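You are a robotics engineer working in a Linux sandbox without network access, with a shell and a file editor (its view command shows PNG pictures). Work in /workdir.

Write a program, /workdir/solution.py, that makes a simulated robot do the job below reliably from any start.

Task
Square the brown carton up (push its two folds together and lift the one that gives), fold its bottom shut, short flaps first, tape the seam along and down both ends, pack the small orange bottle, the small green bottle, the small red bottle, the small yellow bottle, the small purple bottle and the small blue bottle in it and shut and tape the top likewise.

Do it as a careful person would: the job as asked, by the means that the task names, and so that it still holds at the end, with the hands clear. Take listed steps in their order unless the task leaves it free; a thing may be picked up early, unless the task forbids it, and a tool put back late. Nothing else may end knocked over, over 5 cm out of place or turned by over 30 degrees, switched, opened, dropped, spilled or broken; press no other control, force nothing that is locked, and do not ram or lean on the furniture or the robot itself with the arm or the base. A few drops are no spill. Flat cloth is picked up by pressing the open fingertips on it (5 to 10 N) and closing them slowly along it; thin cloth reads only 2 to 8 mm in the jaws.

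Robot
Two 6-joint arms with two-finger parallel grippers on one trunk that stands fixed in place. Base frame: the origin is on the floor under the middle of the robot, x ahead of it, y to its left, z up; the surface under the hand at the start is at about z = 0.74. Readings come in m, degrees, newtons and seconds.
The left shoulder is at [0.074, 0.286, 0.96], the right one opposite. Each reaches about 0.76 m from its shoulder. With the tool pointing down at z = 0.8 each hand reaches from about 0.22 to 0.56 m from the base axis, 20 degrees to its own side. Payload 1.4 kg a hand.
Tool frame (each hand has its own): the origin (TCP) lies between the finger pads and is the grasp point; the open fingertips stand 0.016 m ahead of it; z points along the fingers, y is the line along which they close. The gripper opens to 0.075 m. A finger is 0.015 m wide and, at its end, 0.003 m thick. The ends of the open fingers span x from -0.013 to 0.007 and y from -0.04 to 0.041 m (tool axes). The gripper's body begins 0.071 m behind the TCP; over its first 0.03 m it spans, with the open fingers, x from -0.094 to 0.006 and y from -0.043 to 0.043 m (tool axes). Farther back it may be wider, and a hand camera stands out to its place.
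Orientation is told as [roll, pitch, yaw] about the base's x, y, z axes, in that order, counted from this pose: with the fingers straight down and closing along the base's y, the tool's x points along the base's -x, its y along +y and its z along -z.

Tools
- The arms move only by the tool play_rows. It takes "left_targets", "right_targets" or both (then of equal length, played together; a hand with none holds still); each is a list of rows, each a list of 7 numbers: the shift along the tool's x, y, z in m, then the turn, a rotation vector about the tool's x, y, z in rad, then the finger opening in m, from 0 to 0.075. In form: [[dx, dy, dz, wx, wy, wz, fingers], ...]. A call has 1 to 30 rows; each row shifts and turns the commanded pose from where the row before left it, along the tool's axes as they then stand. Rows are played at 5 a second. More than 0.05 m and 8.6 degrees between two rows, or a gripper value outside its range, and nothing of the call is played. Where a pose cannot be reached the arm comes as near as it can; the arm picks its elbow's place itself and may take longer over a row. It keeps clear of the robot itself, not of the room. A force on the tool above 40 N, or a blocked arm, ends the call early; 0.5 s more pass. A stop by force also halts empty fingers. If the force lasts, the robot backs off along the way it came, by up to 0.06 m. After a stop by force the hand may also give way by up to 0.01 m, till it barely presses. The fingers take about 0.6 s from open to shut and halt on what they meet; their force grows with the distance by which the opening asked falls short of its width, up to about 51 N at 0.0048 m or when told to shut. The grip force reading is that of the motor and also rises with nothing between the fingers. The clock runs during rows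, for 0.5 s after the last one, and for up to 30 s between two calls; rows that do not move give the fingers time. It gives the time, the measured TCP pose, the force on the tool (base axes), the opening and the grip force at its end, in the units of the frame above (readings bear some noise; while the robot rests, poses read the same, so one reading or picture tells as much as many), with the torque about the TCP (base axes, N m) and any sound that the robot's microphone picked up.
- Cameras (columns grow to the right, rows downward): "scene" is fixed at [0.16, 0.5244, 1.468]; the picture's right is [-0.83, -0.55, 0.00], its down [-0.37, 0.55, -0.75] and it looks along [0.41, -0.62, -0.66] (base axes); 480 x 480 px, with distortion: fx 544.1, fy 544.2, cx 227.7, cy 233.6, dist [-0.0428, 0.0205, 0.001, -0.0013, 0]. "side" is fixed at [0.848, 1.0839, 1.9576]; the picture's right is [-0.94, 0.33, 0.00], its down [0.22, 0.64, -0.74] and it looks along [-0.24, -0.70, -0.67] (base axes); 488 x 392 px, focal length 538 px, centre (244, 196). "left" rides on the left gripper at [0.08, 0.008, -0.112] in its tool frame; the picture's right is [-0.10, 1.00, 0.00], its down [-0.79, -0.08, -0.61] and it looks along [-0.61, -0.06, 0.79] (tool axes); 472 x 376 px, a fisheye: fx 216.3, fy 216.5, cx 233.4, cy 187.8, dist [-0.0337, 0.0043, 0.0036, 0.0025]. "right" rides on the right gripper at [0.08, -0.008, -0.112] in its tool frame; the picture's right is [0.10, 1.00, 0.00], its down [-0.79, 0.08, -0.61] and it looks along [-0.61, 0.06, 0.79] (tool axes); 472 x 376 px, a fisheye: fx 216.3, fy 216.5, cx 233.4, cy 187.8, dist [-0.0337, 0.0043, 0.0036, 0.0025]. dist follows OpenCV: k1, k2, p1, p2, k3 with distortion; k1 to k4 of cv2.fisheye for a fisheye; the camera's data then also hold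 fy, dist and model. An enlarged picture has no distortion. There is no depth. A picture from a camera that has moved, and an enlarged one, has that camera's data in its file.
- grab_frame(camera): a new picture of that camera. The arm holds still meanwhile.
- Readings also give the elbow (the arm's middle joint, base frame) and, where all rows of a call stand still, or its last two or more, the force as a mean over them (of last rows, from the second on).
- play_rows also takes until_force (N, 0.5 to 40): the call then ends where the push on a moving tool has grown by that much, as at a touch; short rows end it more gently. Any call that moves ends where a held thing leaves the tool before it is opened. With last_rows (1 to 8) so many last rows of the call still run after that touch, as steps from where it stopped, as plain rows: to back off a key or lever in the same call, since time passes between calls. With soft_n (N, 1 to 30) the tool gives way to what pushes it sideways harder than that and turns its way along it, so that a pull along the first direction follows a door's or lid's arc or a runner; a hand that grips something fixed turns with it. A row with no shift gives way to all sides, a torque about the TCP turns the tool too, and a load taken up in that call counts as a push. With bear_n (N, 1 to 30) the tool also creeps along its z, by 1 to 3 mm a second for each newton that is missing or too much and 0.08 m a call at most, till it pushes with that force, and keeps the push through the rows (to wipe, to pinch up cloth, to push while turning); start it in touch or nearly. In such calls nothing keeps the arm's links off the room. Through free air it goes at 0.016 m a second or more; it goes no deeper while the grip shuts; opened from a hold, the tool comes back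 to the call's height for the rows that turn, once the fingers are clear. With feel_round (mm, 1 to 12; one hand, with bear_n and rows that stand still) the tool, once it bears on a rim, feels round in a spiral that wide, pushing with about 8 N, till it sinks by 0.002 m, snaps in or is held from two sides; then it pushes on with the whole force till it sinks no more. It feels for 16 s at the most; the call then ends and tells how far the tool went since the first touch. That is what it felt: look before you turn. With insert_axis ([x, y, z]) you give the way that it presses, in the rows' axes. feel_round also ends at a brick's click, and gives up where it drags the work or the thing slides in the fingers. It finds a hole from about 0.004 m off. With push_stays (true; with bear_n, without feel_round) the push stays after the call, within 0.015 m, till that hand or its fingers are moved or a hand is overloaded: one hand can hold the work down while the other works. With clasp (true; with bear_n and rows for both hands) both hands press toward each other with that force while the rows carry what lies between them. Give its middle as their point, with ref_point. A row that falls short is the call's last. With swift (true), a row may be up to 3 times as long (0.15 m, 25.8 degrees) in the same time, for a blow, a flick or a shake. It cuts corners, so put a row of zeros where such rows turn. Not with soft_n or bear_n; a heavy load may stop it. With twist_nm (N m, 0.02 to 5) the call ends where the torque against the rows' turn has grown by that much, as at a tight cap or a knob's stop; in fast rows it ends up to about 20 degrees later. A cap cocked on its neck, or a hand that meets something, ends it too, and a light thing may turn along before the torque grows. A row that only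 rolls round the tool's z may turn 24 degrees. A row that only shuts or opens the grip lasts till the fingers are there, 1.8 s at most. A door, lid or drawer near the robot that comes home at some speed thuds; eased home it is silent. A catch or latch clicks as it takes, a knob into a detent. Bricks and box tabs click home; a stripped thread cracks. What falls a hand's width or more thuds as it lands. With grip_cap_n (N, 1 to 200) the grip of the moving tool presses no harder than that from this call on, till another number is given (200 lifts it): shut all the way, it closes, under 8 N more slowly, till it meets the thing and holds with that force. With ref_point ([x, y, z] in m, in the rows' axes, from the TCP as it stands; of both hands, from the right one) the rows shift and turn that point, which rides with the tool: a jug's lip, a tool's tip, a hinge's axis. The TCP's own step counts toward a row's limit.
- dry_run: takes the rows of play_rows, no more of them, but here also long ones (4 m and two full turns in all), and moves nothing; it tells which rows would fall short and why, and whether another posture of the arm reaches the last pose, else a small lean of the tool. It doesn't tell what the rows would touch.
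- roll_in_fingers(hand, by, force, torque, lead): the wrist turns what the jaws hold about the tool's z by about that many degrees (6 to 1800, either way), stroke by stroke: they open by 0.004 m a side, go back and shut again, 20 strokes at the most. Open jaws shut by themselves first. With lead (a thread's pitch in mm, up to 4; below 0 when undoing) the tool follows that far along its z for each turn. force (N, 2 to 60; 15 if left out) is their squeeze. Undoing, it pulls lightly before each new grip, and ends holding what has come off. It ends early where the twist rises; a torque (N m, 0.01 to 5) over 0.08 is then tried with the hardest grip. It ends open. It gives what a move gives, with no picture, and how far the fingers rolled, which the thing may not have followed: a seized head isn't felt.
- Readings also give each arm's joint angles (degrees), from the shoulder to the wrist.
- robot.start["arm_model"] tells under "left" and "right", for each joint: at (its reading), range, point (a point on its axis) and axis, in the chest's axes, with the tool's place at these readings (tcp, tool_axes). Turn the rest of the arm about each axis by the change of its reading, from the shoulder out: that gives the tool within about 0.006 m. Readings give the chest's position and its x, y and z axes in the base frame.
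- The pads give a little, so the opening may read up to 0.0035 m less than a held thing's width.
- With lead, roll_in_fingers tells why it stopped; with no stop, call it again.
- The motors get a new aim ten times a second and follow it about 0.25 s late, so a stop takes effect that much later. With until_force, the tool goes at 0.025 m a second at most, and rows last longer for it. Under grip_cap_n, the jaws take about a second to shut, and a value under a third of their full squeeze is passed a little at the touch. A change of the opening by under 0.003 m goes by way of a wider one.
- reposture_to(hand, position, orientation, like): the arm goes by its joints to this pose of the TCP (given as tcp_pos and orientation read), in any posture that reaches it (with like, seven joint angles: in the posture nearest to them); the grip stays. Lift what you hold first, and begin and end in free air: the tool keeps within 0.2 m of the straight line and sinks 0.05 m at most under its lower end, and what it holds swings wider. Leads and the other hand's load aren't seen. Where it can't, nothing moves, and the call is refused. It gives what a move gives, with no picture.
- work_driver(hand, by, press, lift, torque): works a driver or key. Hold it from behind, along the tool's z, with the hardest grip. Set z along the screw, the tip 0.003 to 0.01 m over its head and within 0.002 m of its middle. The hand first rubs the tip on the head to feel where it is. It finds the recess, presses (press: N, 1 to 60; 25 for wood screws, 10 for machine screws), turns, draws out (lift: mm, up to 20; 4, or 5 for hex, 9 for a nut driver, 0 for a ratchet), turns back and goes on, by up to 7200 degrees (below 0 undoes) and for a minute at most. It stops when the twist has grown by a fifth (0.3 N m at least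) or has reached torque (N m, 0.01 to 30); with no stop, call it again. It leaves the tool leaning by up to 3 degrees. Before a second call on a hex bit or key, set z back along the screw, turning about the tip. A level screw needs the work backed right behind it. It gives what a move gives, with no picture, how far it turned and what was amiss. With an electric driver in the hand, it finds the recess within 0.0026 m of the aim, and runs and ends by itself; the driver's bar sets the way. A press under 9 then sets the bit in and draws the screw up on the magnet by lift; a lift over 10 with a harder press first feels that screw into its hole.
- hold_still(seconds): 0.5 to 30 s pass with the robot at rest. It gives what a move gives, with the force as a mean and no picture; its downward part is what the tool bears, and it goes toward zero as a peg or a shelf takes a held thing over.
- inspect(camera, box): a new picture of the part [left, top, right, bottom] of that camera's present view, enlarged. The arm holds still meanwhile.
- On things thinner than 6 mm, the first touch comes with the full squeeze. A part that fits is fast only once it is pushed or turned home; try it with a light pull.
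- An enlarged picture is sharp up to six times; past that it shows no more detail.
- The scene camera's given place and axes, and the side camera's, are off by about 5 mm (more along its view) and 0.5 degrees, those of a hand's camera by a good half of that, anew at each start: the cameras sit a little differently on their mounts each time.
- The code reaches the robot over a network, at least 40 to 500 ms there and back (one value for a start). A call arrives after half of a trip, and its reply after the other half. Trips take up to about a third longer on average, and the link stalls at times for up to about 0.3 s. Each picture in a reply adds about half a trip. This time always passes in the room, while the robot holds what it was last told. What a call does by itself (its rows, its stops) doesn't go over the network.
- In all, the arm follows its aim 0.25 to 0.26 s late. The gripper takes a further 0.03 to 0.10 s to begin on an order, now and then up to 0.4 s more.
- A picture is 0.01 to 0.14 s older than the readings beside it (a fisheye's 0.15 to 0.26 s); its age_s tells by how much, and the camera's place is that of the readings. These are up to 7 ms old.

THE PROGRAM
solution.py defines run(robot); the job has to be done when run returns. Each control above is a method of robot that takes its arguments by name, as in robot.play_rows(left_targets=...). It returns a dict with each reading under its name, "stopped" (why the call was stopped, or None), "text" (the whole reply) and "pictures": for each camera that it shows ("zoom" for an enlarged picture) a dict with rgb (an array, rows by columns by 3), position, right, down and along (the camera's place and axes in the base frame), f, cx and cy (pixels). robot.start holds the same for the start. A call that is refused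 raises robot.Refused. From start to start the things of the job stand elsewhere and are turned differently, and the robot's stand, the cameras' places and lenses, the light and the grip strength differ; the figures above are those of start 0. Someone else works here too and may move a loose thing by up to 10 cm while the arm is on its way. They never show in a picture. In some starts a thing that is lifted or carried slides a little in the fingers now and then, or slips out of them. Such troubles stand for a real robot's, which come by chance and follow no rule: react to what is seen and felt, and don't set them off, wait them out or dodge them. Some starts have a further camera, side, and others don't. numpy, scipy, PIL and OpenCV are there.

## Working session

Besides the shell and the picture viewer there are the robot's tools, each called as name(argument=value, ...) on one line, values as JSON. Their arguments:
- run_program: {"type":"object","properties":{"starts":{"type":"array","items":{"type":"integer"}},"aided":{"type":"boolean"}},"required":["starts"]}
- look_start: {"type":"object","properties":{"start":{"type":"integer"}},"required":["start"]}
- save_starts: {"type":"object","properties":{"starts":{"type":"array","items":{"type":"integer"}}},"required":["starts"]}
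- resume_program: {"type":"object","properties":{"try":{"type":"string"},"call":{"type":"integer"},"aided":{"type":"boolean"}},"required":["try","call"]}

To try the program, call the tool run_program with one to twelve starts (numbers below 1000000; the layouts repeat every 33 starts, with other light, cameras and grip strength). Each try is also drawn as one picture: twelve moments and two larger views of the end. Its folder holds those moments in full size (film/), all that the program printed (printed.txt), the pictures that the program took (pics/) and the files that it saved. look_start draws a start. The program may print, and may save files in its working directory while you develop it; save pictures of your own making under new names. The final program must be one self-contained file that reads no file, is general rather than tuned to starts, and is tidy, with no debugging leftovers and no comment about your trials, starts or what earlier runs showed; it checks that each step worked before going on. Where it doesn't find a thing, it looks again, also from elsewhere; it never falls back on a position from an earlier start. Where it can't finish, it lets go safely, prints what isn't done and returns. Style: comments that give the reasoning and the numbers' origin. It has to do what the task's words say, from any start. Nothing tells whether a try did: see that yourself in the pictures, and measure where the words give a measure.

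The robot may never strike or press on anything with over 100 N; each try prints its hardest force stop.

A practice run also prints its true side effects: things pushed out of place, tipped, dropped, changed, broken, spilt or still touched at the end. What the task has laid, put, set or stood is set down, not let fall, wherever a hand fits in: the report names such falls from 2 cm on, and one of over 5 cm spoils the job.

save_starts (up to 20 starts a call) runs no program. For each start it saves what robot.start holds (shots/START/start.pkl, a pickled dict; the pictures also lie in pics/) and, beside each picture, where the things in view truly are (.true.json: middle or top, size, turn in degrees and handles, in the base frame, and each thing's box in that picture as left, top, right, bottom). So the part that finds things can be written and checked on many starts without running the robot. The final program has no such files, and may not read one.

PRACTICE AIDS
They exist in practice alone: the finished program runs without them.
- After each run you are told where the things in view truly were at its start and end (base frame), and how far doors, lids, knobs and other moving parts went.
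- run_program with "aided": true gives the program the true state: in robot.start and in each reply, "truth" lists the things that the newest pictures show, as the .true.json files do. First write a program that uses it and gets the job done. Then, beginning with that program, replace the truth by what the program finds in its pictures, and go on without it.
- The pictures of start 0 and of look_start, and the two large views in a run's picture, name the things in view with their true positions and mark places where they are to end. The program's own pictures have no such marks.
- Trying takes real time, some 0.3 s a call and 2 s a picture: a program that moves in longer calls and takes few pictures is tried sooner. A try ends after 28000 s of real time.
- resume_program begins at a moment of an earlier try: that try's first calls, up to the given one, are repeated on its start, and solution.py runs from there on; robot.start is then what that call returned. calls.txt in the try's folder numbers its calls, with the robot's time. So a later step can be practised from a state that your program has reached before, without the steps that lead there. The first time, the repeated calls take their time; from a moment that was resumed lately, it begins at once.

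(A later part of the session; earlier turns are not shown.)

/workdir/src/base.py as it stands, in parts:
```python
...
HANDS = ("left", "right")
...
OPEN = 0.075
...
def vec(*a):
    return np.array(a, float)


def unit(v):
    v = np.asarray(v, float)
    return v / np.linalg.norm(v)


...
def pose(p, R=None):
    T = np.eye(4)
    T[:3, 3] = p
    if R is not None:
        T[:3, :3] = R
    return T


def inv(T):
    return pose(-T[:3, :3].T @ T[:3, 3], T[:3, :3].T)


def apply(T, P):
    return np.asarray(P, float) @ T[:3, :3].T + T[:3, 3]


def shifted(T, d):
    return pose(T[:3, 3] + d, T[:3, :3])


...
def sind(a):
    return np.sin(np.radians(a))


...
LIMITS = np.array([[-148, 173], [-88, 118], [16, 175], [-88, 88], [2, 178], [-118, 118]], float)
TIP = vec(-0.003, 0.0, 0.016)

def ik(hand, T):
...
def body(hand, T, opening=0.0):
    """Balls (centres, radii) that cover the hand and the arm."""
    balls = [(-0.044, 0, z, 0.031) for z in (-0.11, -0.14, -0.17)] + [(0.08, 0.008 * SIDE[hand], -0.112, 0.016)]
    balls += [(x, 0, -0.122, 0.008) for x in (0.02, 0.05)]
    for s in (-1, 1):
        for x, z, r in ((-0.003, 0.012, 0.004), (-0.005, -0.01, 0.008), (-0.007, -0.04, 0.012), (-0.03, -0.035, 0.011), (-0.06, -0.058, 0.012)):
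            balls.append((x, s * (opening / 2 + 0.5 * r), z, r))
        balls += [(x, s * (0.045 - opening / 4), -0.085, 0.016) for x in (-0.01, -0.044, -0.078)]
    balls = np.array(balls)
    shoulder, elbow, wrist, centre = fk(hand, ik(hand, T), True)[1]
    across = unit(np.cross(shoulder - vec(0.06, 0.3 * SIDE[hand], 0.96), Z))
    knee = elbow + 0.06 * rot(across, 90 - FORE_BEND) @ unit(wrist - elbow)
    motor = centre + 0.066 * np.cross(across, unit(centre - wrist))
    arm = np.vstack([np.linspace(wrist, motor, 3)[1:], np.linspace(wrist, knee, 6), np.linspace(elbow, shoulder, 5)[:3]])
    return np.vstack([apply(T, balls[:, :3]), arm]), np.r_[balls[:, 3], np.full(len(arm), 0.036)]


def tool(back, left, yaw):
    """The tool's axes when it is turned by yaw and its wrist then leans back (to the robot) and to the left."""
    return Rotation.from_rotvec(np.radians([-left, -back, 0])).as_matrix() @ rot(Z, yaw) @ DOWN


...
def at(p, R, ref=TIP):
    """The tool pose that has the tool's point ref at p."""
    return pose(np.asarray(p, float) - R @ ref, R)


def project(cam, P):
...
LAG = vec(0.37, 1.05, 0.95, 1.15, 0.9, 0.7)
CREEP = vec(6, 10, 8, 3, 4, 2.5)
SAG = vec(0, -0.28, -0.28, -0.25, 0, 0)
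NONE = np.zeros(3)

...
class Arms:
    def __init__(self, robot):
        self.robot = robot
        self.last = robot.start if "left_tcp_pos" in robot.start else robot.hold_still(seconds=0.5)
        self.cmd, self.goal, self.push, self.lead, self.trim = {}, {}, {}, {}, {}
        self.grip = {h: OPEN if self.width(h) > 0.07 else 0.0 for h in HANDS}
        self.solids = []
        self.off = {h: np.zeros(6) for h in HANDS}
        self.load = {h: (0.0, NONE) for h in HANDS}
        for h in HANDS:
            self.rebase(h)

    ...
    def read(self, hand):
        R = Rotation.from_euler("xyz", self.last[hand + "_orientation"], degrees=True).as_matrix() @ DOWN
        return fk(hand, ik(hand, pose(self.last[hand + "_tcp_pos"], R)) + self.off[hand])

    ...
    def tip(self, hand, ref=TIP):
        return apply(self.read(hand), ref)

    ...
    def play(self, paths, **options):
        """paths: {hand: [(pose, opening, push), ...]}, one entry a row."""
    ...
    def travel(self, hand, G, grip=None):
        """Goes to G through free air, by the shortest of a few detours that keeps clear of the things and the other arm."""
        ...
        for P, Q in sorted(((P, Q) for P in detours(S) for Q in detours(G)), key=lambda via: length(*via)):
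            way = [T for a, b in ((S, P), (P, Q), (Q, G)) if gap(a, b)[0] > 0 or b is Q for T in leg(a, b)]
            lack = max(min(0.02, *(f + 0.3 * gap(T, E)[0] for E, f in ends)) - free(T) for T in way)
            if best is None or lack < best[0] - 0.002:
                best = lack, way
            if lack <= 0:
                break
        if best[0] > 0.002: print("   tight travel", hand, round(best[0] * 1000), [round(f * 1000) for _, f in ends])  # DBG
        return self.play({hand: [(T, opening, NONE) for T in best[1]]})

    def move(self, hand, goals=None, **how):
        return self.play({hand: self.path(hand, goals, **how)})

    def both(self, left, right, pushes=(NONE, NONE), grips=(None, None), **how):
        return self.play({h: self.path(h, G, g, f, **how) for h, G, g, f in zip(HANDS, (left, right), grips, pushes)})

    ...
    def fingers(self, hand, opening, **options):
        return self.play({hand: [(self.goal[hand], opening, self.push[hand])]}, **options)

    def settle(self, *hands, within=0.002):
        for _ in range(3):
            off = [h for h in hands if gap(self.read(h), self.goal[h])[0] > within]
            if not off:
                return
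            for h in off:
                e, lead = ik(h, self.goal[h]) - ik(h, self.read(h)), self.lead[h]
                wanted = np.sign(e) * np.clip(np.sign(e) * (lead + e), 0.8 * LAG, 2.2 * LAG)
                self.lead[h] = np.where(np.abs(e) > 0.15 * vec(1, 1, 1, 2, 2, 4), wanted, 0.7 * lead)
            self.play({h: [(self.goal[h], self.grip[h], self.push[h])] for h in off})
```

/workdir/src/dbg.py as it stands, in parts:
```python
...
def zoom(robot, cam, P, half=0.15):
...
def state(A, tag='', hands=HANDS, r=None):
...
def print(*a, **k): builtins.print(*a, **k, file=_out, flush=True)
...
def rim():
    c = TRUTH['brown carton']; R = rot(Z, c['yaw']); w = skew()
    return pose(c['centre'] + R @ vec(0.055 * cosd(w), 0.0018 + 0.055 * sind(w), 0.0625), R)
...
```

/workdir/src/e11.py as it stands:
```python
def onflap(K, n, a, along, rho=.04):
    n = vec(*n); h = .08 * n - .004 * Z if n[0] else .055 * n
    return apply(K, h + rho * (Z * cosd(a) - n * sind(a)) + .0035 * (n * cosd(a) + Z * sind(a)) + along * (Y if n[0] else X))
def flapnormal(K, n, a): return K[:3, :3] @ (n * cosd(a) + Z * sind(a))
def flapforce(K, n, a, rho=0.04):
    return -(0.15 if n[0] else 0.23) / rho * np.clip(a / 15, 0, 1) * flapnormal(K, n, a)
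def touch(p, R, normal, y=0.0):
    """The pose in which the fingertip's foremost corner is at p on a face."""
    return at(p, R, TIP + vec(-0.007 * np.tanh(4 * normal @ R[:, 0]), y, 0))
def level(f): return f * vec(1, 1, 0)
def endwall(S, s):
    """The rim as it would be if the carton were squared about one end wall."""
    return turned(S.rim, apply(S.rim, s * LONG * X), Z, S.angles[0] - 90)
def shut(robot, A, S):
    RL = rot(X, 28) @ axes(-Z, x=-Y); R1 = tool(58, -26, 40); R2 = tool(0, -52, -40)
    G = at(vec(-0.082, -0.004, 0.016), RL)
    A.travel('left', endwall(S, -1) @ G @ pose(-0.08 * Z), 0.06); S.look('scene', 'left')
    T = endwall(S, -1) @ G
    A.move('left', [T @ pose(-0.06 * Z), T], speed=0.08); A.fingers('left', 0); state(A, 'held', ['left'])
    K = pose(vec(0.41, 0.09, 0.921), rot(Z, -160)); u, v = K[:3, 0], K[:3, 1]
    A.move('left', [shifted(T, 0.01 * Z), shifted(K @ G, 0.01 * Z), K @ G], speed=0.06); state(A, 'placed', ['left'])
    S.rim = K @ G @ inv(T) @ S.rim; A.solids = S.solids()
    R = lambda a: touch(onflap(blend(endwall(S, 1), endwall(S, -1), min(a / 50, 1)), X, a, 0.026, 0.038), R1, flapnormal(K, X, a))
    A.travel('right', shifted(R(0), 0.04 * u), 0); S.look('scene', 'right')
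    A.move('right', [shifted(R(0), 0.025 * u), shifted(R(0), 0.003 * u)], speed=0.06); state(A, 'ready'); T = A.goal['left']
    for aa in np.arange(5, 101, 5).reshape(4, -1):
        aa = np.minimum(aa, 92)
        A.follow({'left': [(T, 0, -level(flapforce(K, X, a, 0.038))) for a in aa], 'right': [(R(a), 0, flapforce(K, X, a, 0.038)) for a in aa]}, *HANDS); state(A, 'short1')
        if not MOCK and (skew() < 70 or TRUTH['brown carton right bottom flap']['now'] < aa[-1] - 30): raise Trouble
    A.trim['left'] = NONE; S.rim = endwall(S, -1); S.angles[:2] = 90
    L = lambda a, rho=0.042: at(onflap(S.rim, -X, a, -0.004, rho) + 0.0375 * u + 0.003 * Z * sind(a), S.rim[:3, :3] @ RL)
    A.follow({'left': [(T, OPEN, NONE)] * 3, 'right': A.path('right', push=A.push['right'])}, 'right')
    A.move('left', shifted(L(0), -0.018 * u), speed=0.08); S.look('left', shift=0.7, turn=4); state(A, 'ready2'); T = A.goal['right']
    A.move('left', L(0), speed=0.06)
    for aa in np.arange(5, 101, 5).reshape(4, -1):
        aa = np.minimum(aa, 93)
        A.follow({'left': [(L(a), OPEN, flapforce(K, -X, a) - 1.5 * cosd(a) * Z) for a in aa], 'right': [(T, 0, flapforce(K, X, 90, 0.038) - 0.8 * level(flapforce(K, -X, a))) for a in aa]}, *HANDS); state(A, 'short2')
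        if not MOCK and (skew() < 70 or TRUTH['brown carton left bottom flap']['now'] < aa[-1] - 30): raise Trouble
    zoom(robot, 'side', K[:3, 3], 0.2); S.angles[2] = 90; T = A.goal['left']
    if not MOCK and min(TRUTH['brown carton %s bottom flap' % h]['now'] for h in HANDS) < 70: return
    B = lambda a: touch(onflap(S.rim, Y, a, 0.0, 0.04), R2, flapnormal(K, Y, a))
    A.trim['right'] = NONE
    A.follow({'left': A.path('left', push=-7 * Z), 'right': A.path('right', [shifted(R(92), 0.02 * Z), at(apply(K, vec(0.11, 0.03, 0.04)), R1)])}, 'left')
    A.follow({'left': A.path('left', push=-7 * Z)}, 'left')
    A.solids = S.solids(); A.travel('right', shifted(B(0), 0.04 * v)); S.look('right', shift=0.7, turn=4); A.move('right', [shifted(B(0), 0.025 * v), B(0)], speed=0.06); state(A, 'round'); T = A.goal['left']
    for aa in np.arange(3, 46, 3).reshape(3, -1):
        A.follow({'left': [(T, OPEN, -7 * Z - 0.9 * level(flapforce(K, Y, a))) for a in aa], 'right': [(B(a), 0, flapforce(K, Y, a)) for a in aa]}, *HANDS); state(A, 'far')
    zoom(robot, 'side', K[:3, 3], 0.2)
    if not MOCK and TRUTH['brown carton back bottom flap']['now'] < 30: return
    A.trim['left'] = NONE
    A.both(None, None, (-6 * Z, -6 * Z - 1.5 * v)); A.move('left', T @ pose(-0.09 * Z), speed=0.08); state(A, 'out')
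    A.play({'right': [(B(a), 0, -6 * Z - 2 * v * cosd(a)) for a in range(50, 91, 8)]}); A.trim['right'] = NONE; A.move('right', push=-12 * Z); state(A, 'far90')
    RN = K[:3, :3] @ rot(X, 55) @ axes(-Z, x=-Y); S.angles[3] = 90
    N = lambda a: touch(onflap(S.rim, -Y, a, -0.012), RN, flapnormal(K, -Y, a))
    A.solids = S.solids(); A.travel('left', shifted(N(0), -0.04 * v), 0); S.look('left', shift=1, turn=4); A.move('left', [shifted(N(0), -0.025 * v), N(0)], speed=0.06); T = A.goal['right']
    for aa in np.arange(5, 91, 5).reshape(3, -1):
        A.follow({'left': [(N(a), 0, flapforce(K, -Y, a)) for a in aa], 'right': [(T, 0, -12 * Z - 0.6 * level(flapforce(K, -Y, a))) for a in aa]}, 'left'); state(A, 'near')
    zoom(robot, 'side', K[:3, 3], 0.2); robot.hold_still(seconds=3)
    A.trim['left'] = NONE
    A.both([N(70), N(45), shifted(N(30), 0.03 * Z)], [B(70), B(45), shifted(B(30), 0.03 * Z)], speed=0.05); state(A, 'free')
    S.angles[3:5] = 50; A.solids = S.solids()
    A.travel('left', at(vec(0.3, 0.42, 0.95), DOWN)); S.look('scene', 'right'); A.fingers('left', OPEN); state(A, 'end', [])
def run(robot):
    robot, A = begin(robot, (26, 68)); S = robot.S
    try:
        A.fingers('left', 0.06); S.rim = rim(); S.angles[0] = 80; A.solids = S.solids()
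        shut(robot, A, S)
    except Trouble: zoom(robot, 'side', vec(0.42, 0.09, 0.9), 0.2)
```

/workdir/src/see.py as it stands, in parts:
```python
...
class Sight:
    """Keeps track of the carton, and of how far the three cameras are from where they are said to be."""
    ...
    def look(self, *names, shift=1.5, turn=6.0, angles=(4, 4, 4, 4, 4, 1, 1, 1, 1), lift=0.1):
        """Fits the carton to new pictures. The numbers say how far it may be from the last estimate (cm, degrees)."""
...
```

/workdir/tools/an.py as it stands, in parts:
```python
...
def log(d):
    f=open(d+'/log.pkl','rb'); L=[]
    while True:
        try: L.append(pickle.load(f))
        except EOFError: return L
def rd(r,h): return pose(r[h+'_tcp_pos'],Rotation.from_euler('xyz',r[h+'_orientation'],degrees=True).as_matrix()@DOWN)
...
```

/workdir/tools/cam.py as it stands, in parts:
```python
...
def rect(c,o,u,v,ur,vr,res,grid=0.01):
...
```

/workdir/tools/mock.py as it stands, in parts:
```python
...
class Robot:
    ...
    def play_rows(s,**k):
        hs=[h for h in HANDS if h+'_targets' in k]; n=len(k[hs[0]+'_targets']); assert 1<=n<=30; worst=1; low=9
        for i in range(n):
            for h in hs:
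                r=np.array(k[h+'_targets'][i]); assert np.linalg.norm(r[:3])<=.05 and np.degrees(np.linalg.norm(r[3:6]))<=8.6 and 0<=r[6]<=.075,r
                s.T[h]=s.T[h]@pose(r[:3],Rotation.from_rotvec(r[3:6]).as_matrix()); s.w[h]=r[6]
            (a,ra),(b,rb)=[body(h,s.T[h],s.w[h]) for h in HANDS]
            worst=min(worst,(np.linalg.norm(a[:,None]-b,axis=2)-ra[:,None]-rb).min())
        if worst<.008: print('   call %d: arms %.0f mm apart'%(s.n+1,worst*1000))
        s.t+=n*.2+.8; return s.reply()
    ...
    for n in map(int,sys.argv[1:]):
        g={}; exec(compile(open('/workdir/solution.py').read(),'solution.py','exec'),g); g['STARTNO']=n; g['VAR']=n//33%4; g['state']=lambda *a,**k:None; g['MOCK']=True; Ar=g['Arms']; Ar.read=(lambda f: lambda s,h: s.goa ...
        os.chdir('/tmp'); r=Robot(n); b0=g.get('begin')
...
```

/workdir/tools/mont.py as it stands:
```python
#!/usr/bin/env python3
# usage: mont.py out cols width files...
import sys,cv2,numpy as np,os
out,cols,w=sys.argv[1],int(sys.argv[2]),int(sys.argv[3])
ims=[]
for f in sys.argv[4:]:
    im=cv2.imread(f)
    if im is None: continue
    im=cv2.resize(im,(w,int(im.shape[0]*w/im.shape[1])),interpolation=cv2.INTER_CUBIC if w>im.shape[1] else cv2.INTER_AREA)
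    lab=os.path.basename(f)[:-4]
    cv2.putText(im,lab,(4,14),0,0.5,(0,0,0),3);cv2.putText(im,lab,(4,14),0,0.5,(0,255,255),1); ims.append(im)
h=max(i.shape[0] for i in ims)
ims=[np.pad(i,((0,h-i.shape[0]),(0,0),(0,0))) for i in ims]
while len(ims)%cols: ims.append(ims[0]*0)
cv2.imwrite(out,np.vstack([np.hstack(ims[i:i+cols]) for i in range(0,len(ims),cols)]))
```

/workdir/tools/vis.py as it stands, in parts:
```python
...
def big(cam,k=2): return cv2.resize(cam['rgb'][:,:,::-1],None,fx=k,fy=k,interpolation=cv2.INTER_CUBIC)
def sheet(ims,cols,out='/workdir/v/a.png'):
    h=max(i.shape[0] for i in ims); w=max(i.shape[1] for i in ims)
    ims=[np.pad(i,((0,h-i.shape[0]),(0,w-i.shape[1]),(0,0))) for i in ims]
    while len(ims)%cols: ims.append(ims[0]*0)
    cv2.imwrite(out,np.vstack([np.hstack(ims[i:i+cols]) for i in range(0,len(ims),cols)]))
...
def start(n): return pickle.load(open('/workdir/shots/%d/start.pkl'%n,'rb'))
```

resume_program(try="026_start26", call=68, aided=true)

```text
start 26: the program ran to its end; ended at 149 s after 23 calls; force stops 0; side effects: order carton left bottom is still touched; order carton back bottom is still touched; order carton right bottom is still touched; picture: runs/030_start26/film.png
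truly, at the start (base frame, m): brown carton middle [0.453, 0.131, 0.742], turned -90.0 degrees; small orange bottle middle [0.37, -0.137, 0.793], turned -54.0 degrees; brown carton inside top [0.397, 0.131, 0.798], turned -90.0 degrees; small green bottle middle [0.567, -0.192, 0.793], turned -57.0 degrees; small red bottle middle [0.482, -0.103, 0.793], turned -4.0 degrees; small yellow bottle middle [0.449, -0.196, 0.793], turned 25.0 degrees; small purple bottle middle [0.359, -0.297, 0.793], turned -174.0 degrees; small blue bottle middle [0.421, -0.268, 0.793], turned 178.0 degrees; brown carton back bottom flap middle [0.363, 0.021, 0.749], turned to 0.0 degrees (shut 90.0, open 0.0); brown carton front bottom flap middle [0.363, 0.131, 0.742], turned to 0.0 degrees (shut 90.0, open 0.0); brown carton left bottom flap middle [0.366, 0.156, 0.748], turned to 0.0 degrees (shut 90.0, open 0.0); brown carton back wall middle [0.454, 0.021, 0.749], turned to 178.0 degrees (shut 90.0, open 0.0); brown carton left wall middle [0.453, 0.156, 0.748], turned to 2.0 degrees (shut 90.0, open 0.0); brown carton back top flap middle [0.545, 0.022, 0.749], turned to 0.0 degrees (shut 90.0, open 0.0); brown carton left top flap middle [0.54, 0.157, 0.748], turned to 0.0 degrees (shut 90.0, open 0.0); brown carton front top flap middle [0.544, 0.131, 0.742], turned to 0.0 degrees (shut 90.0, open 0.0)
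truly, at the end (base frame, m): brown carton middle [0.358, 0.139, 0.861], turned -153.0 degrees; small orange bottle middle [0.37, -0.137, 0.793], turned -54.0 degrees; brown carton inside top [0.384, 0.088, 0.917], turned -153.0 degrees; small green bottle middle [0.567, -0.192, 0.793], turned -57.0 degrees; small red bottle middle [0.483, -0.102, 0.793], turned -4.0 degrees; small purple bottle middle [0.359, -0.297, 0.793], turned -174.0 degrees; small blue bottle middle [0.421, -0.268, 0.793], turned 178.0 degrees; brown carton left bottom flap middle [0.458, 0.125, 0.948], turned to 2.6 degrees (shut 90.0, open 0.0); brown carton back bottom flap middle [0.417, 0.036, 0.95], turned to -7.8 degrees (shut 90.0, open 0.0); brown carton right bottom flap middle [0.338, 0.066, 0.919], turned to 88.4 degrees (shut 90.0, open 0.0); brown carton front bottom flap middle [0.358, 0.138, 0.952], turned to -0.2 degrees (shut 90.0, open 0.0); brown carton back wall middle [0.415, 0.041, 0.859], turned to 86.9 degrees (shut 90.0, open 0.0); brown carton right wall middle [0.314, 0.052, 0.859], turned to 93.1 degrees (shut 90.0, open 0.0); brown carton left wall middle [0.459, 0.127, 0.861], turned to 93.1 degrees (shut 90.0, open 0.0); brown carton back top flap middle [0.415, 0.043, 0.768], turned to 1.3 degrees (shut 90.0, open 0.0); brown carton right top flap middle [0.314, 0.054, 0.772], turned to 0.8 degrees (shut 90.0, open 0.0)
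truly, parts that move: brown carton back bottom flap turns from 90 (shut) to 0 (open) degrees: 0 at the start, -7.9 to 0 on the way, -7.8 at the end; brown carton front bottom flap turns from 90 (shut) to 0 (open) degrees: 0 at the start, -0.2 to 1 on the way, -0.2 at the end; brown carton left bottom flap turns from 90 (shut) to 0 (open) degrees: 0 at the start, -2.1 to 5.4 on the way, 2.6 at the end; brown carton back wall turns from 90 (shut) to 0 (open) degrees: 178 at the start, 86.3 to 178 on the way, 86.9 at the end; brown carton left wall turns from 90 (shut) to 0 (open) degrees: 2 at the start, 2 to 93.7 on the way, 93.1 at the end; brown carton back top flap turns from 90 (shut) to 0 (open) degrees: 0 at the start, 0 to 1.3 on the way, 1.3 at the end; brown carton left top flap turns from 90 (shut) to 0 (open) degrees: 0 at the start, 0 to 1.4 on the way, 1.3 at the end; brown carton front top flap turns from 90 (shut) to 0 (open) degrees: 0 at the start, 0 to 1.4 on the way, 1.3 at the end
```

```bash
cd /workdir && cat $(tools/last 1)/out.txt; cat > tools/looks <<'E'
#!/bin/bash
# looks N [cols] [width] [rundir]: last N overlays (and last zoom) of the last run -> v/a.png
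d=${4:-$(/workdir/tools/last 1)}; python3 /workdir/tools/mont.py /workdir/v/a.png ${2:-4} ${3:-380} $(ls $d/L*.png | tail -$1) $(ls $d/pics/*zoom.png 2>/dev/null | tail -1)
E
chmod +x tools/looks; tools/looks 7
```

```text
  look#72 sl q[0.61 0.82] K(0.411 0.080 0.920; -119) 79 -5 1 -4 -3 0 1 0 0 err(3 -0 -0; 1) [-0.2  0.8  0.1  1.5  1.2 -0.1]
held #74 | l e(-0 -1 -5; -0 -0 0) F(-0.0 0.4 1.7) w2.6 | C [0.367, 0.12, 0.859] y-121 t90 bB-8 W80 rB-6
placed #75 | l e(1 2 -1; 0 -1 1) F(0.4 0.2 0.0) w2.5 | C [0.403, 0.136, 0.861] y-150 t89 bB-8 W80 lB-2 rB-6
  look#78 sr q[0.64 0.72] K(0.422 0.083 0.921; -151) 80 -6 1 -0 -3 0 1 0 0 err(1 1 -3; -1) [-0.6  0.5  1.1  1.2 -0.3 -0.8]
ready #79 | l e(5 2 -1; 0 -1 1) F(1.9 1.0 0.0) w2.5 | r e(-3 -1 -2; -1 1 1) F(-1.6 -2.7 0.6) w0.0 | C [0.407, 0.137, 0.861] y-151 t89 bB-8 W80 rB-4
short1 #80 | l e(4 4 -5; 0 -1 1) F(3.4 2.5 -0.6) w2.6 | r e(-3 -6 -7; -2 1 0) F(-5.2 -4.6 0.5) w0.0 | C [0.405, 0.144, 0.859] y-153 t90 bB-8 W83 rB22
short1 #81 | l e(12 7 -4; 1 -3 2) F(4.9 2.3 -1.5) w2.6 | r e(-5 -6 -6; -4 2 0) F(-7.9 -5.1 4.7) w0.0 | C [0.411, 0.155, 0.86] y-159 t90 bB-8 W90 lB2 rB32
short1 #82 | l e(17 6 -6; 2 -5 2) F(7.4 1.2 0.5) w2.6 | r e(-5 2 -0; -3 2 1) F(-5.7 -3.2 6.1) w0.0 | C [0.414, 0.158, 0.858] y-163 t90 bB-8 W94 lB5 rB55
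short1 #83 | l e(-5 -6 3; 1 -4 1) F(3.1 -0.2 1.8) w2.5 | r e(4 3 -0; -3 2 1) F(-0.8 -0.3 2.9) w0.0 | C [0.395, 0.149, 0.863] y-163 t90 bB-8 W93 rB92
  look#86 l q[0.71] K(0.405 0.095 0.921; -161) 88 93 1 -2 -2 0 1 0 0 err(1 -0 -3; 0) [-0.8  1.3 -0.   1.8  0.2 -0.3]
ready2 #86 | l e(-0 2 -9; 1 1 0) F(0.5 0.5 -0.8) w75.0 | r e(4 2 -2; -2 2 1) F(0.9 -0.3 2.3) w0.0 | C [0.389, 0.15, 0.862] y-161 t90 bB-8 W90 rB91
short2 #88 | l e(-8 6 -17; 1 4 1) F(4.7 1.9 1.2) w75.0 | r e(4 1 -3; -2 2 0) F(-2.0 0.9 2.3) w0.0 | C [0.362, 0.142, 0.859] y-154 t90 bB-6 W93 lB5 rB86
short2 #89 | l e(4 8 -6; 2 3 2) F(6.3 2.7 2.2) w74.7 | r e(2 -2 -5; -2 2 -0) F(-2.1 -1.6 2.0) w0.0 | C [0.358, 0.139, 0.861] y-153 t91 bB-8 W93 lB3 rB88
```

```bash
cd /workdir
python3 - <<'E'
s=open('src/e11.py').read()
s=s.replace("R1 = tool(58, -26, 40);","R1 = lambda a: tool(58 - a / 8, -22 + a / 20, 108);")
s=s.replace("R1, flapnormal(K, X, a))","R1(a), flapnormal(K, X, a), -0.0385)").replace("0.04)), R1)","0.04)), R1(90), TIP - 0.0385 * Y)")
s=s.replace("shifted(R(0), 0.04 * u), 0)","shifted(R(0), 0.04 * u), OPEN)").replace("(R(a), 0, flapforce","(R(a), OPEN, flapforce").replace("'right': [(T, 0, flapforce(K, X, 90","'right': [(T, OPEN, flapforce(K, X, 90")
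s=s.replace("A.move('right', [shifted(R(0), 0.025 * u), shifted(R(0), 0.003 * u)], speed=0.06); state(A, 'ready')","a = S.angles[1]; A.move('right', [shifted(R(a), 0.025 * u), shifted(R(a), 0.006 * u)], speed=0.06); A.settle('right'); state(A, 'ready'); A.both(None, R(a), (1.5 * u, -1.5 * u))")
s=s.replace("A.move('left', L(0), speed=0.06)","A.move('left', shifted(L(0), -0.006 * u), speed=0.06); A.settle('left'); state(A, 'ready2'); A.both(L(0), None, (2 * u, A.push['right'] - 1.5 * u)); state(A, 'ready2')")
s=s.replace("A.move('right', [shifted(B(0), 0.025 * v), B(0)], speed=0.06); state(A, 'round')","a = S.angles[3]; A.move('right', [shifted(B(a), 0.025 * v), shifted(B(a), 0.006 * v)], speed=0.06); A.settle('right'); state(A, 'round'); A.move('right', B(a), push=-2 * v)")
s=s.replace("A.move('left', [shifted(N(0), -0.025 * v), N(0)], speed=0.06);","a = S.angles[4]; A.move('left', [shifted(N(a), -0.025 * v), shifted(N(a), -0.006 * v)], speed=0.06); A.settle('left'); A.move('left', N(a), push=2 * v);")
s=s.replace("np.clip(a / 15, 0, 1)","np.clip(0.3 + a / 20, 0, 1)")
a=s.index("    A.travel('left', endwall(S, -1)"); b=s.index("    K = pose(vec(0.41")
c=s.index("    A.move('left', [shifted(T, 0.01 * Z)"); d=s.index("    R = lambda a")
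open('src/e11.py','w').write(s)
s=s[:a]+s[b:c]+s[d:]
s=s.replace("(26, 68)","(30, 75)").replace("A.fingers('left', 0.06);","A.fingers('left', 0);")
open('src/e13.py','w').write(s)
E
tools/mk base.py see.py dbg.py e13.py && cd tools && python3 mock.py 26; python3 -c "
from an import *
print(tool(58,-22,108))"
```

```text
mock 26 ok 82 s 117 calls
[[ 0.333 -0.455  0.826]
 [-0.942 -0.121  0.313]
 [-0.043 -0.882 -0.469]]
```

resume_program(try="030_start26", call=75, aided=true)

```text
start 26: the program ran to its end; ended at 156 s after 22 calls; force stops 0; side effects: order carton right is still touched; order carton left bottom is still touched; order carton right bottom is still touched; order carton front bottom is still touched; picture: runs/031_start26/film.png
truly, at the start (base frame, m): brown carton middle [0.453, 0.131, 0.742], turned -90.0 degrees; small orange bottle middle [0.37, -0.137, 0.793], turned -54.0 degrees; brown carton inside top [0.397, 0.131, 0.798], turned -90.0 degrees; small green bottle middle [0.567, -0.192, 0.793], turned -57.0 degrees; small red bottle middle [0.482, -0.103, 0.793], turned -4.0 degrees; small yellow bottle middle [0.449, -0.196, 0.793], turned 25.0 degrees; small purple bottle middle [0.359, -0.297, 0.793], turned -174.0 degrees; small blue bottle middle [0.421, -0.268, 0.793], turned 178.0 degrees; brown carton back bottom flap middle [0.363, 0.021, 0.749], turned to 0.0 degrees (shut 90.0, open 0.0); brown carton front bottom flap middle [0.363, 0.131, 0.742], turned to 0.0 degrees (shut 90.0, open 0.0); brown carton left bottom flap middle [0.366, 0.156, 0.748], turned to 0.0 degrees (shut 90.0, open 0.0); brown carton back wall middle [0.454, 0.021, 0.749], turned to 178.0 degrees (shut 90.0, open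 0.0); brown carton left wall middle [0.453, 0.156, 0.748], turned to 2.0 degrees (shut 90.0, open 0.0); brown carton back top flap middle [0.545, 0.022, 0.749], turned to 0.0 degrees (shut 90.0, open 0.0); brown carton left top flap middle [0.54, 0.157, 0.748], turned to 0.0 degrees (shut 90.0, open 0.0); brown carton front top flap middle [0.544, 0.131, 0.742], turned to 0.0 degrees (shut 90.0, open 0.0)
truly, at the end (base frame, m): brown carton middle [0.405, 0.148, 0.858], turned -165.0 degrees; small orange bottle middle [0.37, -0.137, 0.793], turned -54.0 degrees; small green bottle middle [0.567, -0.192, 0.793], turned -57.0 degrees; small red bottle middle [0.483, -0.102, 0.793], turned -4.0 degrees; small yellow bottle middle [0.449, -0.196, 0.793], turned 25.0 degrees; small purple bottle middle [0.359, -0.297, 0.793], turned -174.0 degrees; small blue bottle middle [0.421, -0.268, 0.793], turned 178.0 degrees; brown carton right bottom flap middle [0.365, 0.077, 0.915], turned to 93.8 degrees (shut 90.0, open 0.0); brown carton left bottom flap middle [0.489, 0.113, 0.945], turned to 13.2 degrees (shut 90.0, open 0.0); brown carton right wall middle [0.338, 0.071, 0.858], turned to 86.5 degrees (shut 90.0, open 0.0); brown carton front bottom flap middle [0.405, 0.148, 0.949], turned to 0.9 degrees (shut 90.0, open 0.0); brown carton back bottom flap middle [0.43, 0.033, 0.949], turned to -8.0 degrees (shut 90.0, open 0.0); brown carton back wall middle [0.429, 0.037, 0.858], turned to 93.5 degrees (shut 90.0, open 0.0); brown carton left wall middle [0.496, 0.114, 0.859], turned to 86.5 degrees (shut 90.0, open 0.0); brown carton right top flap middle [0.338, 0.071, 0.771], turned to 0.8 degrees (shut 90.0, open 0.0); brown carton back top flap middle [0.429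, 0.037, 0.768], turned to 0.7 degrees (shut 90.0, open 0.0)
truly, parts that move: brown carton back bottom flap turns from 90 (shut) to 0 (open) degrees: 0 at the start, -8 to 0 on the way, -8 at the end; brown carton front bottom flap turns from 90 (shut) to 0 (open) degrees: 0 at the start, 0 to 1 on the way, 0.9 at the end; brown carton left bottom flap turns from 90 (shut) to 0 (open) degrees: 0 at the start, -2.1 to 13.2 on the way, 13.2 at the end; brown carton back wall turns from 90 (shut) to 0 (open) degrees: 178 at the start, 89.3 to 178 on the way, 93.5 at the end; brown carton left wall turns from 90 (shut) to 0 (open) degrees: 2 at the start, 2 to 90.7 on the way, 86.5 at the end; brown carton back top flap turns from 90 (shut) to 0 (open) degrees: 0 at the start, 0 to 0.7 on the way, 0.7 at the end; brown carton left top flap turns from 90 (shut) to 0 (open) degrees: 0 at the start, 0 to 1.4 on the way, 1.4 at the end; brown carton front top flap turns from 90 (shut) to 0 (open) degrees: 0 at the start, 0 to 0 on the way, 0 at the end
```

```bash
cd /workdir && cat $(tools/last 1)/out.txt; tools/looks 7
```

```text
  look#79 sr q[0.63 0.87] K(0.420 0.083 0.923; -151) 80 -6 -0 -6 -5 0 1 0 0 err(-1 1 -0; -1) [-1.   0.1  0.9  1.4 -0.7 -1.3]
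ready #81 | l e(3 2 -2; 0 -1 1) F(0.3 -0.4 0.4) w2.5 | r e(-1 1 0; 0 0 0) F(-0.9 -0.3 0.3) w74.9 | C [0.404, 0.136, 0.861] y-150 t89 bB-8 W80 rB-5
short1 #83 | l e(3 5 -4; 0 -1 2) F(4.9 1.6 -1.0) w2.6 | r e(-1 -6 -1; -0 0 -1) F(-4.9 -5.2 0.1) w74.9 | C [0.404, 0.143, 0.86] y-153 t89 bB-8 W83 rB22
short1 #84 | l e(5 5 -3; 0 -1 2) F(4.0 2.4 -0.5) w2.6 | r e(-1 -3 -0; -1 0 -1) F(-2.9 -4.8 3.4) w75.0 | C [0.403, 0.152, 0.86] y-159 t90 bB-8 W89 rB46
short1 #85 | l e(6 2 -3; 1 -2 1) F(2.6 1.3 0.4) w2.6 | r e(-1 -1 -3; -2 0 -1) F(-2.5 -3.5 2.7) w75.0 | C [0.403, 0.151, 0.86] y-160 t90 bB-8 W90 rB79
short1 #86 | l e(8 0 -4; 1 -3 1) F(4.1 0.6 0.3) w2.5 | r e(-1 3 0; -1 1 -1) F(-1.6 -2.3 4.8) w75.0 | C [0.404, 0.151, 0.859] y-161 t90 bB-8 W91 lB2 rB91
  look#89 l q[0.76] K(0.418 0.095 0.923; -161) 91 90 2 -6 -3 0 1 0 0 err(-6 -3 3; 0) [-0.2 -0.2  0.8  1.8  0.9 -0.5]
ready2 #89 | l e(-0 2 -9; 0 1 1) F(0.3 -0.4 -0.3) w75.0 | r e(-0 3 -1; -1 1 -1) F(-1.0 -2.2 3.0) w75.0 | C [0.405, 0.151, 0.858] y-161 t90 bB-8 W91 rB92
ready2 #92 | l e(-1 2 1; 0 0 1) F(0.0 0.0 -0.5) w75.0 | r e(-0 3 -1; -1 1 -0) F(0.1 -1.7 3.0) w75.0 | C [0.405, 0.151, 0.858] y-161 t90 bB-8 W91 rB93
ready2 #93 | l e(-4 1 -8; 0 1 1) F(3.3 -0.6 0.5) w75.0 | r e(0 3 -1; -1 1 -0) F(-1.1 -0.3 3.1) w75.0 | C [0.405, 0.151, 0.858] y-161 t90 bB-8 W91 lB3 rB94
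short2 #94 | l e(7 5 -10; 1 -1 1) F(7.0 1.4 2.9) w75.0 | r e(0 3 -1; -1 1 -1) F(-3.3 -2.3 3.5) w74.9 | C [0.405, 0.151, 0.858] y-161 t90 bB-8 W91 lB10 rB94
short2 #95 | l e(14 0 -3; 1 -3 1) F(6.6 1.0 1.4) w75.0 | r e(-0 4 -2; -1 2 0) F(-3.8 -0.8 4.9) w75.0 | C [0.405, 0.148, 0.858] y-165 t90 bB-8 W86 lB13 rB94
```

```bash
cd /workdir/tools && cat > t.py <<'E'
from vis import *
ims=[]
for n in (0,8,10,26,3,5):
    S=start(n)
    for h in HANDS:
        c=S['pictures'][h]; T=rd(S,h); im=big(c,3)
        for s in (-1,1):
            for p,col in (((.007,s*.0375,.016),(0,0,255)),((-.013,s*.0375,.016),(0,255,0)),((.006,s*.0375,-.03),(0,255,255)),((.006,s*.0375,-.071),(255,255,0))):
                cv2.circle(im,tuple((project(c,apply(T,p))*3).astype(int)),2,col,-1)
        q=(project(c,apply(T,TIP))*3).astype(int); ims.append(np.uint8(255*(im[q[1]-50:q[1]+170,q[0]-240:q[0]+240]/255)**.6))
        print(n,h,apply(inv(T),c['position']),c['f'],c['rgb'].shape,c.get('model'))
sheet(ims,4)
E
python3 t.py
```

```text
0 left [ 0.08   0.009 -0.111] 216.3 (376, 472, 3) fisheye
0 right [ 0.08  -0.008 -0.111] 216.3 (376, 472, 3) fisheye
8 left [ 0.08   0.009 -0.111] 216.3 (376, 472, 3) fisheye
8 right [ 0.081 -0.008 -0.111] 216.3 (376, 472, 3) fisheye
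10 left [ 0.08   0.007 -0.111] 216.3 (376, 472, 3) fisheye
10 right [ 0.079 -0.008 -0.111] 216.3 (376, 472, 3) fisheye
26 left [ 0.079  0.009 -0.111] 216.3 (376, 472, 3) fisheye
26 right [ 0.081 -0.008 -0.111] 216.3 (376, 472, 3) fisheye
3 left [ 0.08   0.009 -0.111] 216.3 (376, 472, 3) fisheye
3 right [ 0.081 -0.008 -0.111] 216.3 (376, 472, 3) fisheye
5 left [ 0.081  0.007 -0.111] 216.3 (376, 472, 3) fisheye
5 right [ 0.079 -0.008 -0.111] 216.3 (376, 472, 3) fisheye
```

View /workdir/v/a.png

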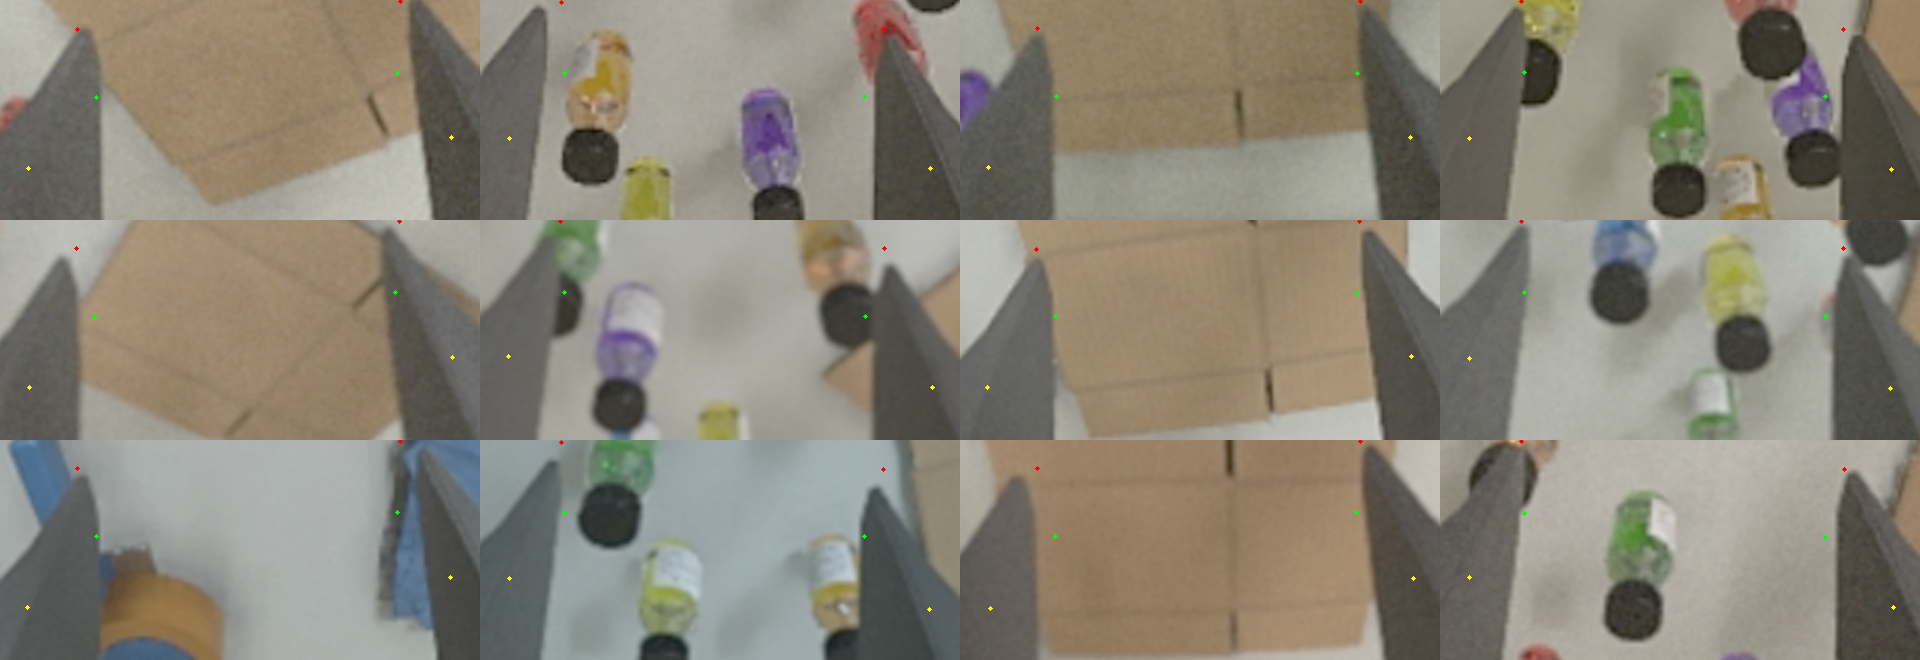

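```bash
cd /workdir/tools && cat > t.py <<'E'
from vis import *
out=[]
for n in range(33):
    S=start(n)
    for k,c in S['pictures'].items():
        for h in HANDS:
            if k==h: continue
            T=rd(S,h); d=apply(T,TIP)-c['position']; q=project(c,apply(T,vec(-.02,0,-.02))); px=c['f']/np.linalg.norm(d)
            if (q>50).all() and q[0]<c['rgb'].shape[1]-50 and q[1]<c['rgb'].shape[0]-50: out.append((px*abs(unit(d)@T[:3,1])**2,n,k,h,px))
ims=[]
for _,n,k,h,px in sorted(out)[::-1][:3]:
    S=start(n); c=S['pictures'][k]; T=rd(S,h); s=np.sign((c['position']-T[:3,3])@T[:3,1])
    from cam import rect
    ims.append(rect({a:np.array(b) if isinstance(b,list) else b for a,b in c.items()},apply(T,vec(0,s*.0385,0)),T[:3,0],-T[:3,2],(-.06,.04),(-.04,.06),.00025,.02)); print(n,k,h,px)
ims.append(cv2.imread('../runs/031_start26/L089_left.png'))
sheet(ims,4)
E
python3 t.py
```

```text
6 scene left 619.6358440609281
21 scene left 671.3770162809992
24 scene left 628.7493912350699
```

View /workdir/v/a.png

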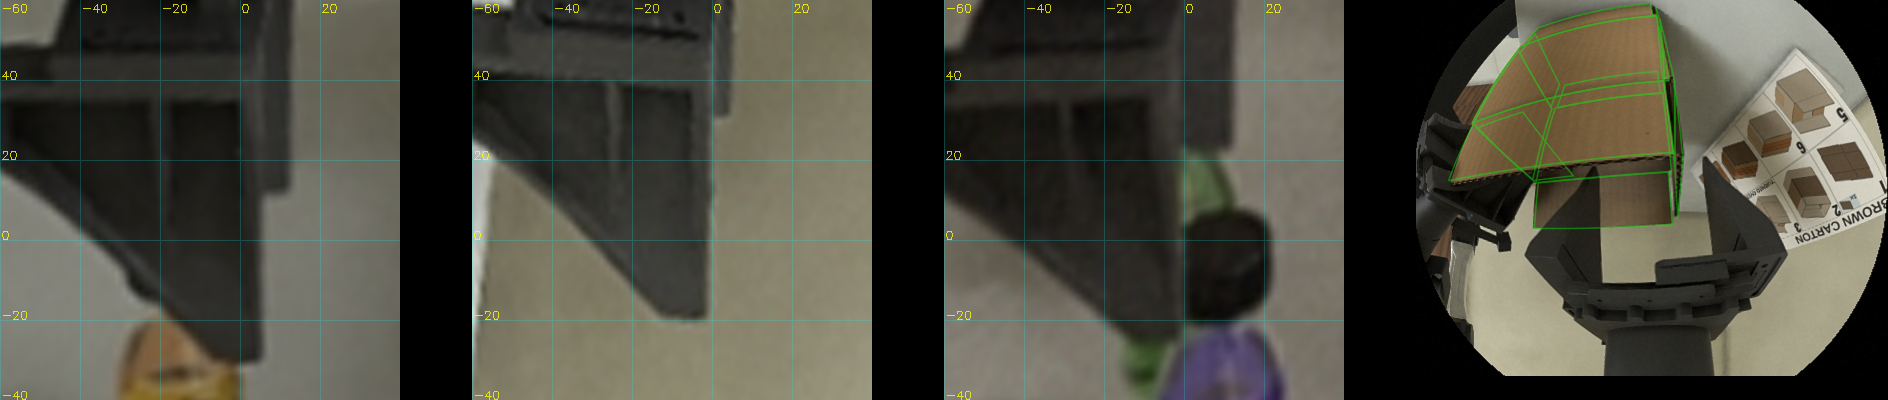

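```bash
cd /workdir/tools && cat > jq.py <<'E'
from an import *
h=sys.argv[4]; p=None
for l in log(glob.glob('../runs/%03d_*'%int(sys.argv[1]))[0]):
    if l['name']=='play_rows':
        a=l['arms']; g=ik(h,a['goal'][h])-a['off'][h]; r=ik(h,rd(l['reply'],h)); c=ik(h,a['cmd'][h])
        if int(sys.argv[2])<=l['n']<=int(sys.argv[3]) and h+'_targets' in l['args'] and p is not None: print(l['n'],'moved',(r-p).round(1),'cmd-read',(c-r).round(1),'read-goal',(r-g).round(1))
        p=r
E
python3 jq.py 31 87 93 left; python3 jq.py 30 70 75 left; python3 jq.py 31 77 82 right
```

```text
87 moved [-0.2  0.1  0.2  1.3 -1.5 -0. ] cmd-read [-0.2  0.5 -2.2  1.7 -0.7 -0.9] read-goal [ 0.2 -0.8  2.8 -3.1  0.7  0.9]
88 moved [ 0.4 -1.2 -3.4  5.6  0.   0. ] cmd-read [ 0.5 -2.  -1.9  1.5  0.1 -1. ] read-goal [-0.1  0.7  0.7 -0.6  0.4  1. ]
90 moved [ 1.  -1.4  3.  -2.   0.6  0.9] cmd-read [ 0.5 -1.7 -0.9  0.3  0.6  0.4] read-goal [-0.1  0.4  1.6 -1.7  0.3  0.3]
91 moved [-0.  -0.  -0.2  0.5  0.   0. ] cmd-read [ 0.4 -2.  -2.4  1.8  0.4  0.1] read-goal [-0.1  0.3  1.4 -1.2  0.3  0.3]
92 moved [-0.  -0.6 -1.2  1.1 -0.   0. ] cmd-read [ 0.3 -1.7 -2.6  1.8  0.2 -0. ] read-goal [-0.1 -0.3  0.2 -0.   0.2  0.4]
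93 moved [ 0.7 -0.5  2.5 -0.8  0.   0.9] cmd-read [ 0.8 -1.7 -0.1  0.9 -1.   0.5] read-goal [ 0.   0.4  1.  -0.1  0.1  0.7]
70 moved [ 21.4  -3.   -7.7 -16.1 -11.8 -16.4] cmd-read [ 0.4 -1.1 -2.  -0.5 -1.  -1.3] read-goal [-0.1  0.2  0.8 -0.9  0.1  0.6]
73 moved [  2.3   7.2   7.  -17.1  -0.2   2.1] cmd-read [ 0.4  0.7 -0.5 -0.1  0.1 -0.1] read-goal [-0.   0.1  1.1 -1.3  0.2  0.5]
74 moved [ 0.1  0.1 -0.1  0.   0.   0. ] cmd-read [ 0.3  0.6 -0.4 -0.1  0.1 -0.1] read-goal [ 0.1  0.1  1.1 -1.3  0.2  0.5]
75 moved [ -0.3  15.3 -23.5  15.6 -10.9 -28.6] cmd-read [ 0.1  0.3 -0.7  0.2 -0.8 -1.2] read-goal [-0.1 -0.7  1.4 -1.6  0.8  1.2]
77 moved [ 39.3  -7.1  45.4 -46.7  59.4 -35.7] cmd-read [-0.   1.4  1.2 -3.7  1.4 -0.8] read-goal [-0.1 -0.6 -0.5  2.3 -1.4  0.8]
80 moved [-2.7  3.8 -2.9 -7.  -0.9 -3.2] cmd-read [-0.6  1.4 -1.  -3.2 -0.6 -1.2] read-goal [ 0.3 -0.6 -0.3  1.8 -0.3  0.5]
81 moved [-0.2  0.4  0.  -1.1  0.   0. ] cmd-read [-0.7  1.5  0.7 -3.5 -0.4 -1. ] read-goal [ 0.1 -0.2 -0.2  0.8 -0.3  0.5]
82 moved [-0.7  0.7 -0.8 -0.5 -0.2 -0.6] cmd-read [-0.8  1.  -1.2 -2.7 -1.  -1.5] read-goal [ 0.2 -0.3 -0.2  0.7  0.2  0.6]
```

```bash
cd /workdir && python3 - <<'E'
s=open('src/base.py').read()
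a=s.index("    def settle(")
s=s[:a]+'''    def learn(self, hand):
        """After a move through free air: what the joints have stayed off their goal is their sag in this posture."""
        e = ik(hand, self.goal[hand]) - ik(hand, self.read(hand))
        self.sag[hand] = np.clip(self.sag[hand] + 0.7 * e, -3, 3)
        return e

    def settle(self, hand, within=0.002, ref=TIP):
        for _ in range(3):
            e = self.learn(hand)
            if np.linalg.norm(self.tip(hand, ref) - apply(self.goal[hand], ref)) < within:
                return
            self.lead[hand] = np.where(np.abs(e) > 0.15 * vec(1, 1, 1, 2, 2, 4), np.sign(e) * LAG, 0.5 * self.lead[hand])
            self.fingers(hand, self.grip[hand])
'''
s=s.replace("SAG = vec(0, -0.28, -0.28, -0.25, 0, 0)\n","").replace("+ SAG +","+ self.sag[hand] +").replace("""        self.off = {h""","""        self.sag = {h: np.zeros(6) for h in HANDS}
        self.off = {h""")
s=s.replace("""        return self.play({hand: [(T, opening, NONE) for T in best[1]]})""","""        self.play({hand: [(T, opening, NONE) for T in best[1]]})
        self.learn(hand)""")
s=s.replace("TIP = vec(-0.003, 0.0, 0.016)","TIP = vec(0.0, 0.0, 0.016)").replace("(-0.003, 0.012, 0.004), (-0.005, -0.01, 0.008)","(0.0, 0.012, 0.004), (-0.005, -0.01, 0.008)")
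open('src/base.py','w').write(s)
for f in ('src/e11.py','src/e13.py'):
    s=open(f).read()
    s=s.replace("0.15 if n[0] else 0.23","0.19 if n[0] else 0.27").replace("vec(-0.007 * np","vec(-0.005 * np").replace("rho=0.042: at(onflap(S.rim, -X, a, -0.004, rho) + 0.0375 * u + 0.003 * Z * sind(a)","rho=0.043: at(onflap(S.rim, -X, a, -0.005, rho) + 0.0375 * u + 0.0025 * Z")
    if 'e13' in f:
        a=s.index("    A.travel('right', shifted(R(0), 0.04"); b=s.index("    A.trim['left'] = NONE; S.rim = endwall")
        s=(s[:a]+"    T = A.goal['left']\n"+s[b:]).replace("(30, 75)","(31, 86)").replace("S.rim = rim(); S.angles[0] = 80; ","")
    open(f,'w').write(s)
E
tools/mk base.py see.py dbg.py e13.py && cd tools && python3 mock.py 26
```

```text
   call 97: arms 5 mm apart
mock 26 ok 65 s 121 calls
```

```bash
cd /workdir && sed -i "s/\[shifted(R(92), 0.02 \* Z), at(apply(K, vec(0.11, 0.03, 0.04)), R1(90), TIP - 0.0385 \* Y)\]/[shifted(A.goal['right'], d) for d in (0.01 * Z + 0.008 * u, 0.025 * Z + 0.07 * u)]/" src/e11.py src/e13.py && tools/mk base.py see.py dbg.py e13.py && cd tools && sed -i "s/g\['state'\]=lambda \*a,\*\*k:None/g['state']=lambda A,tag='',*a,**k:setattr(r,'tag',tag)/; s/print('   call %d: arms %.0f mm apart'%(s.n+1,worst\*1000))/print('   call %d after %s: arms %.0f mm apart'%(s.n+1,vars(s).get('tag'),worst*1000))/" mock.py && python3 mock.py 26
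```

```text
mock 26 ok 65 s 121 calls
```

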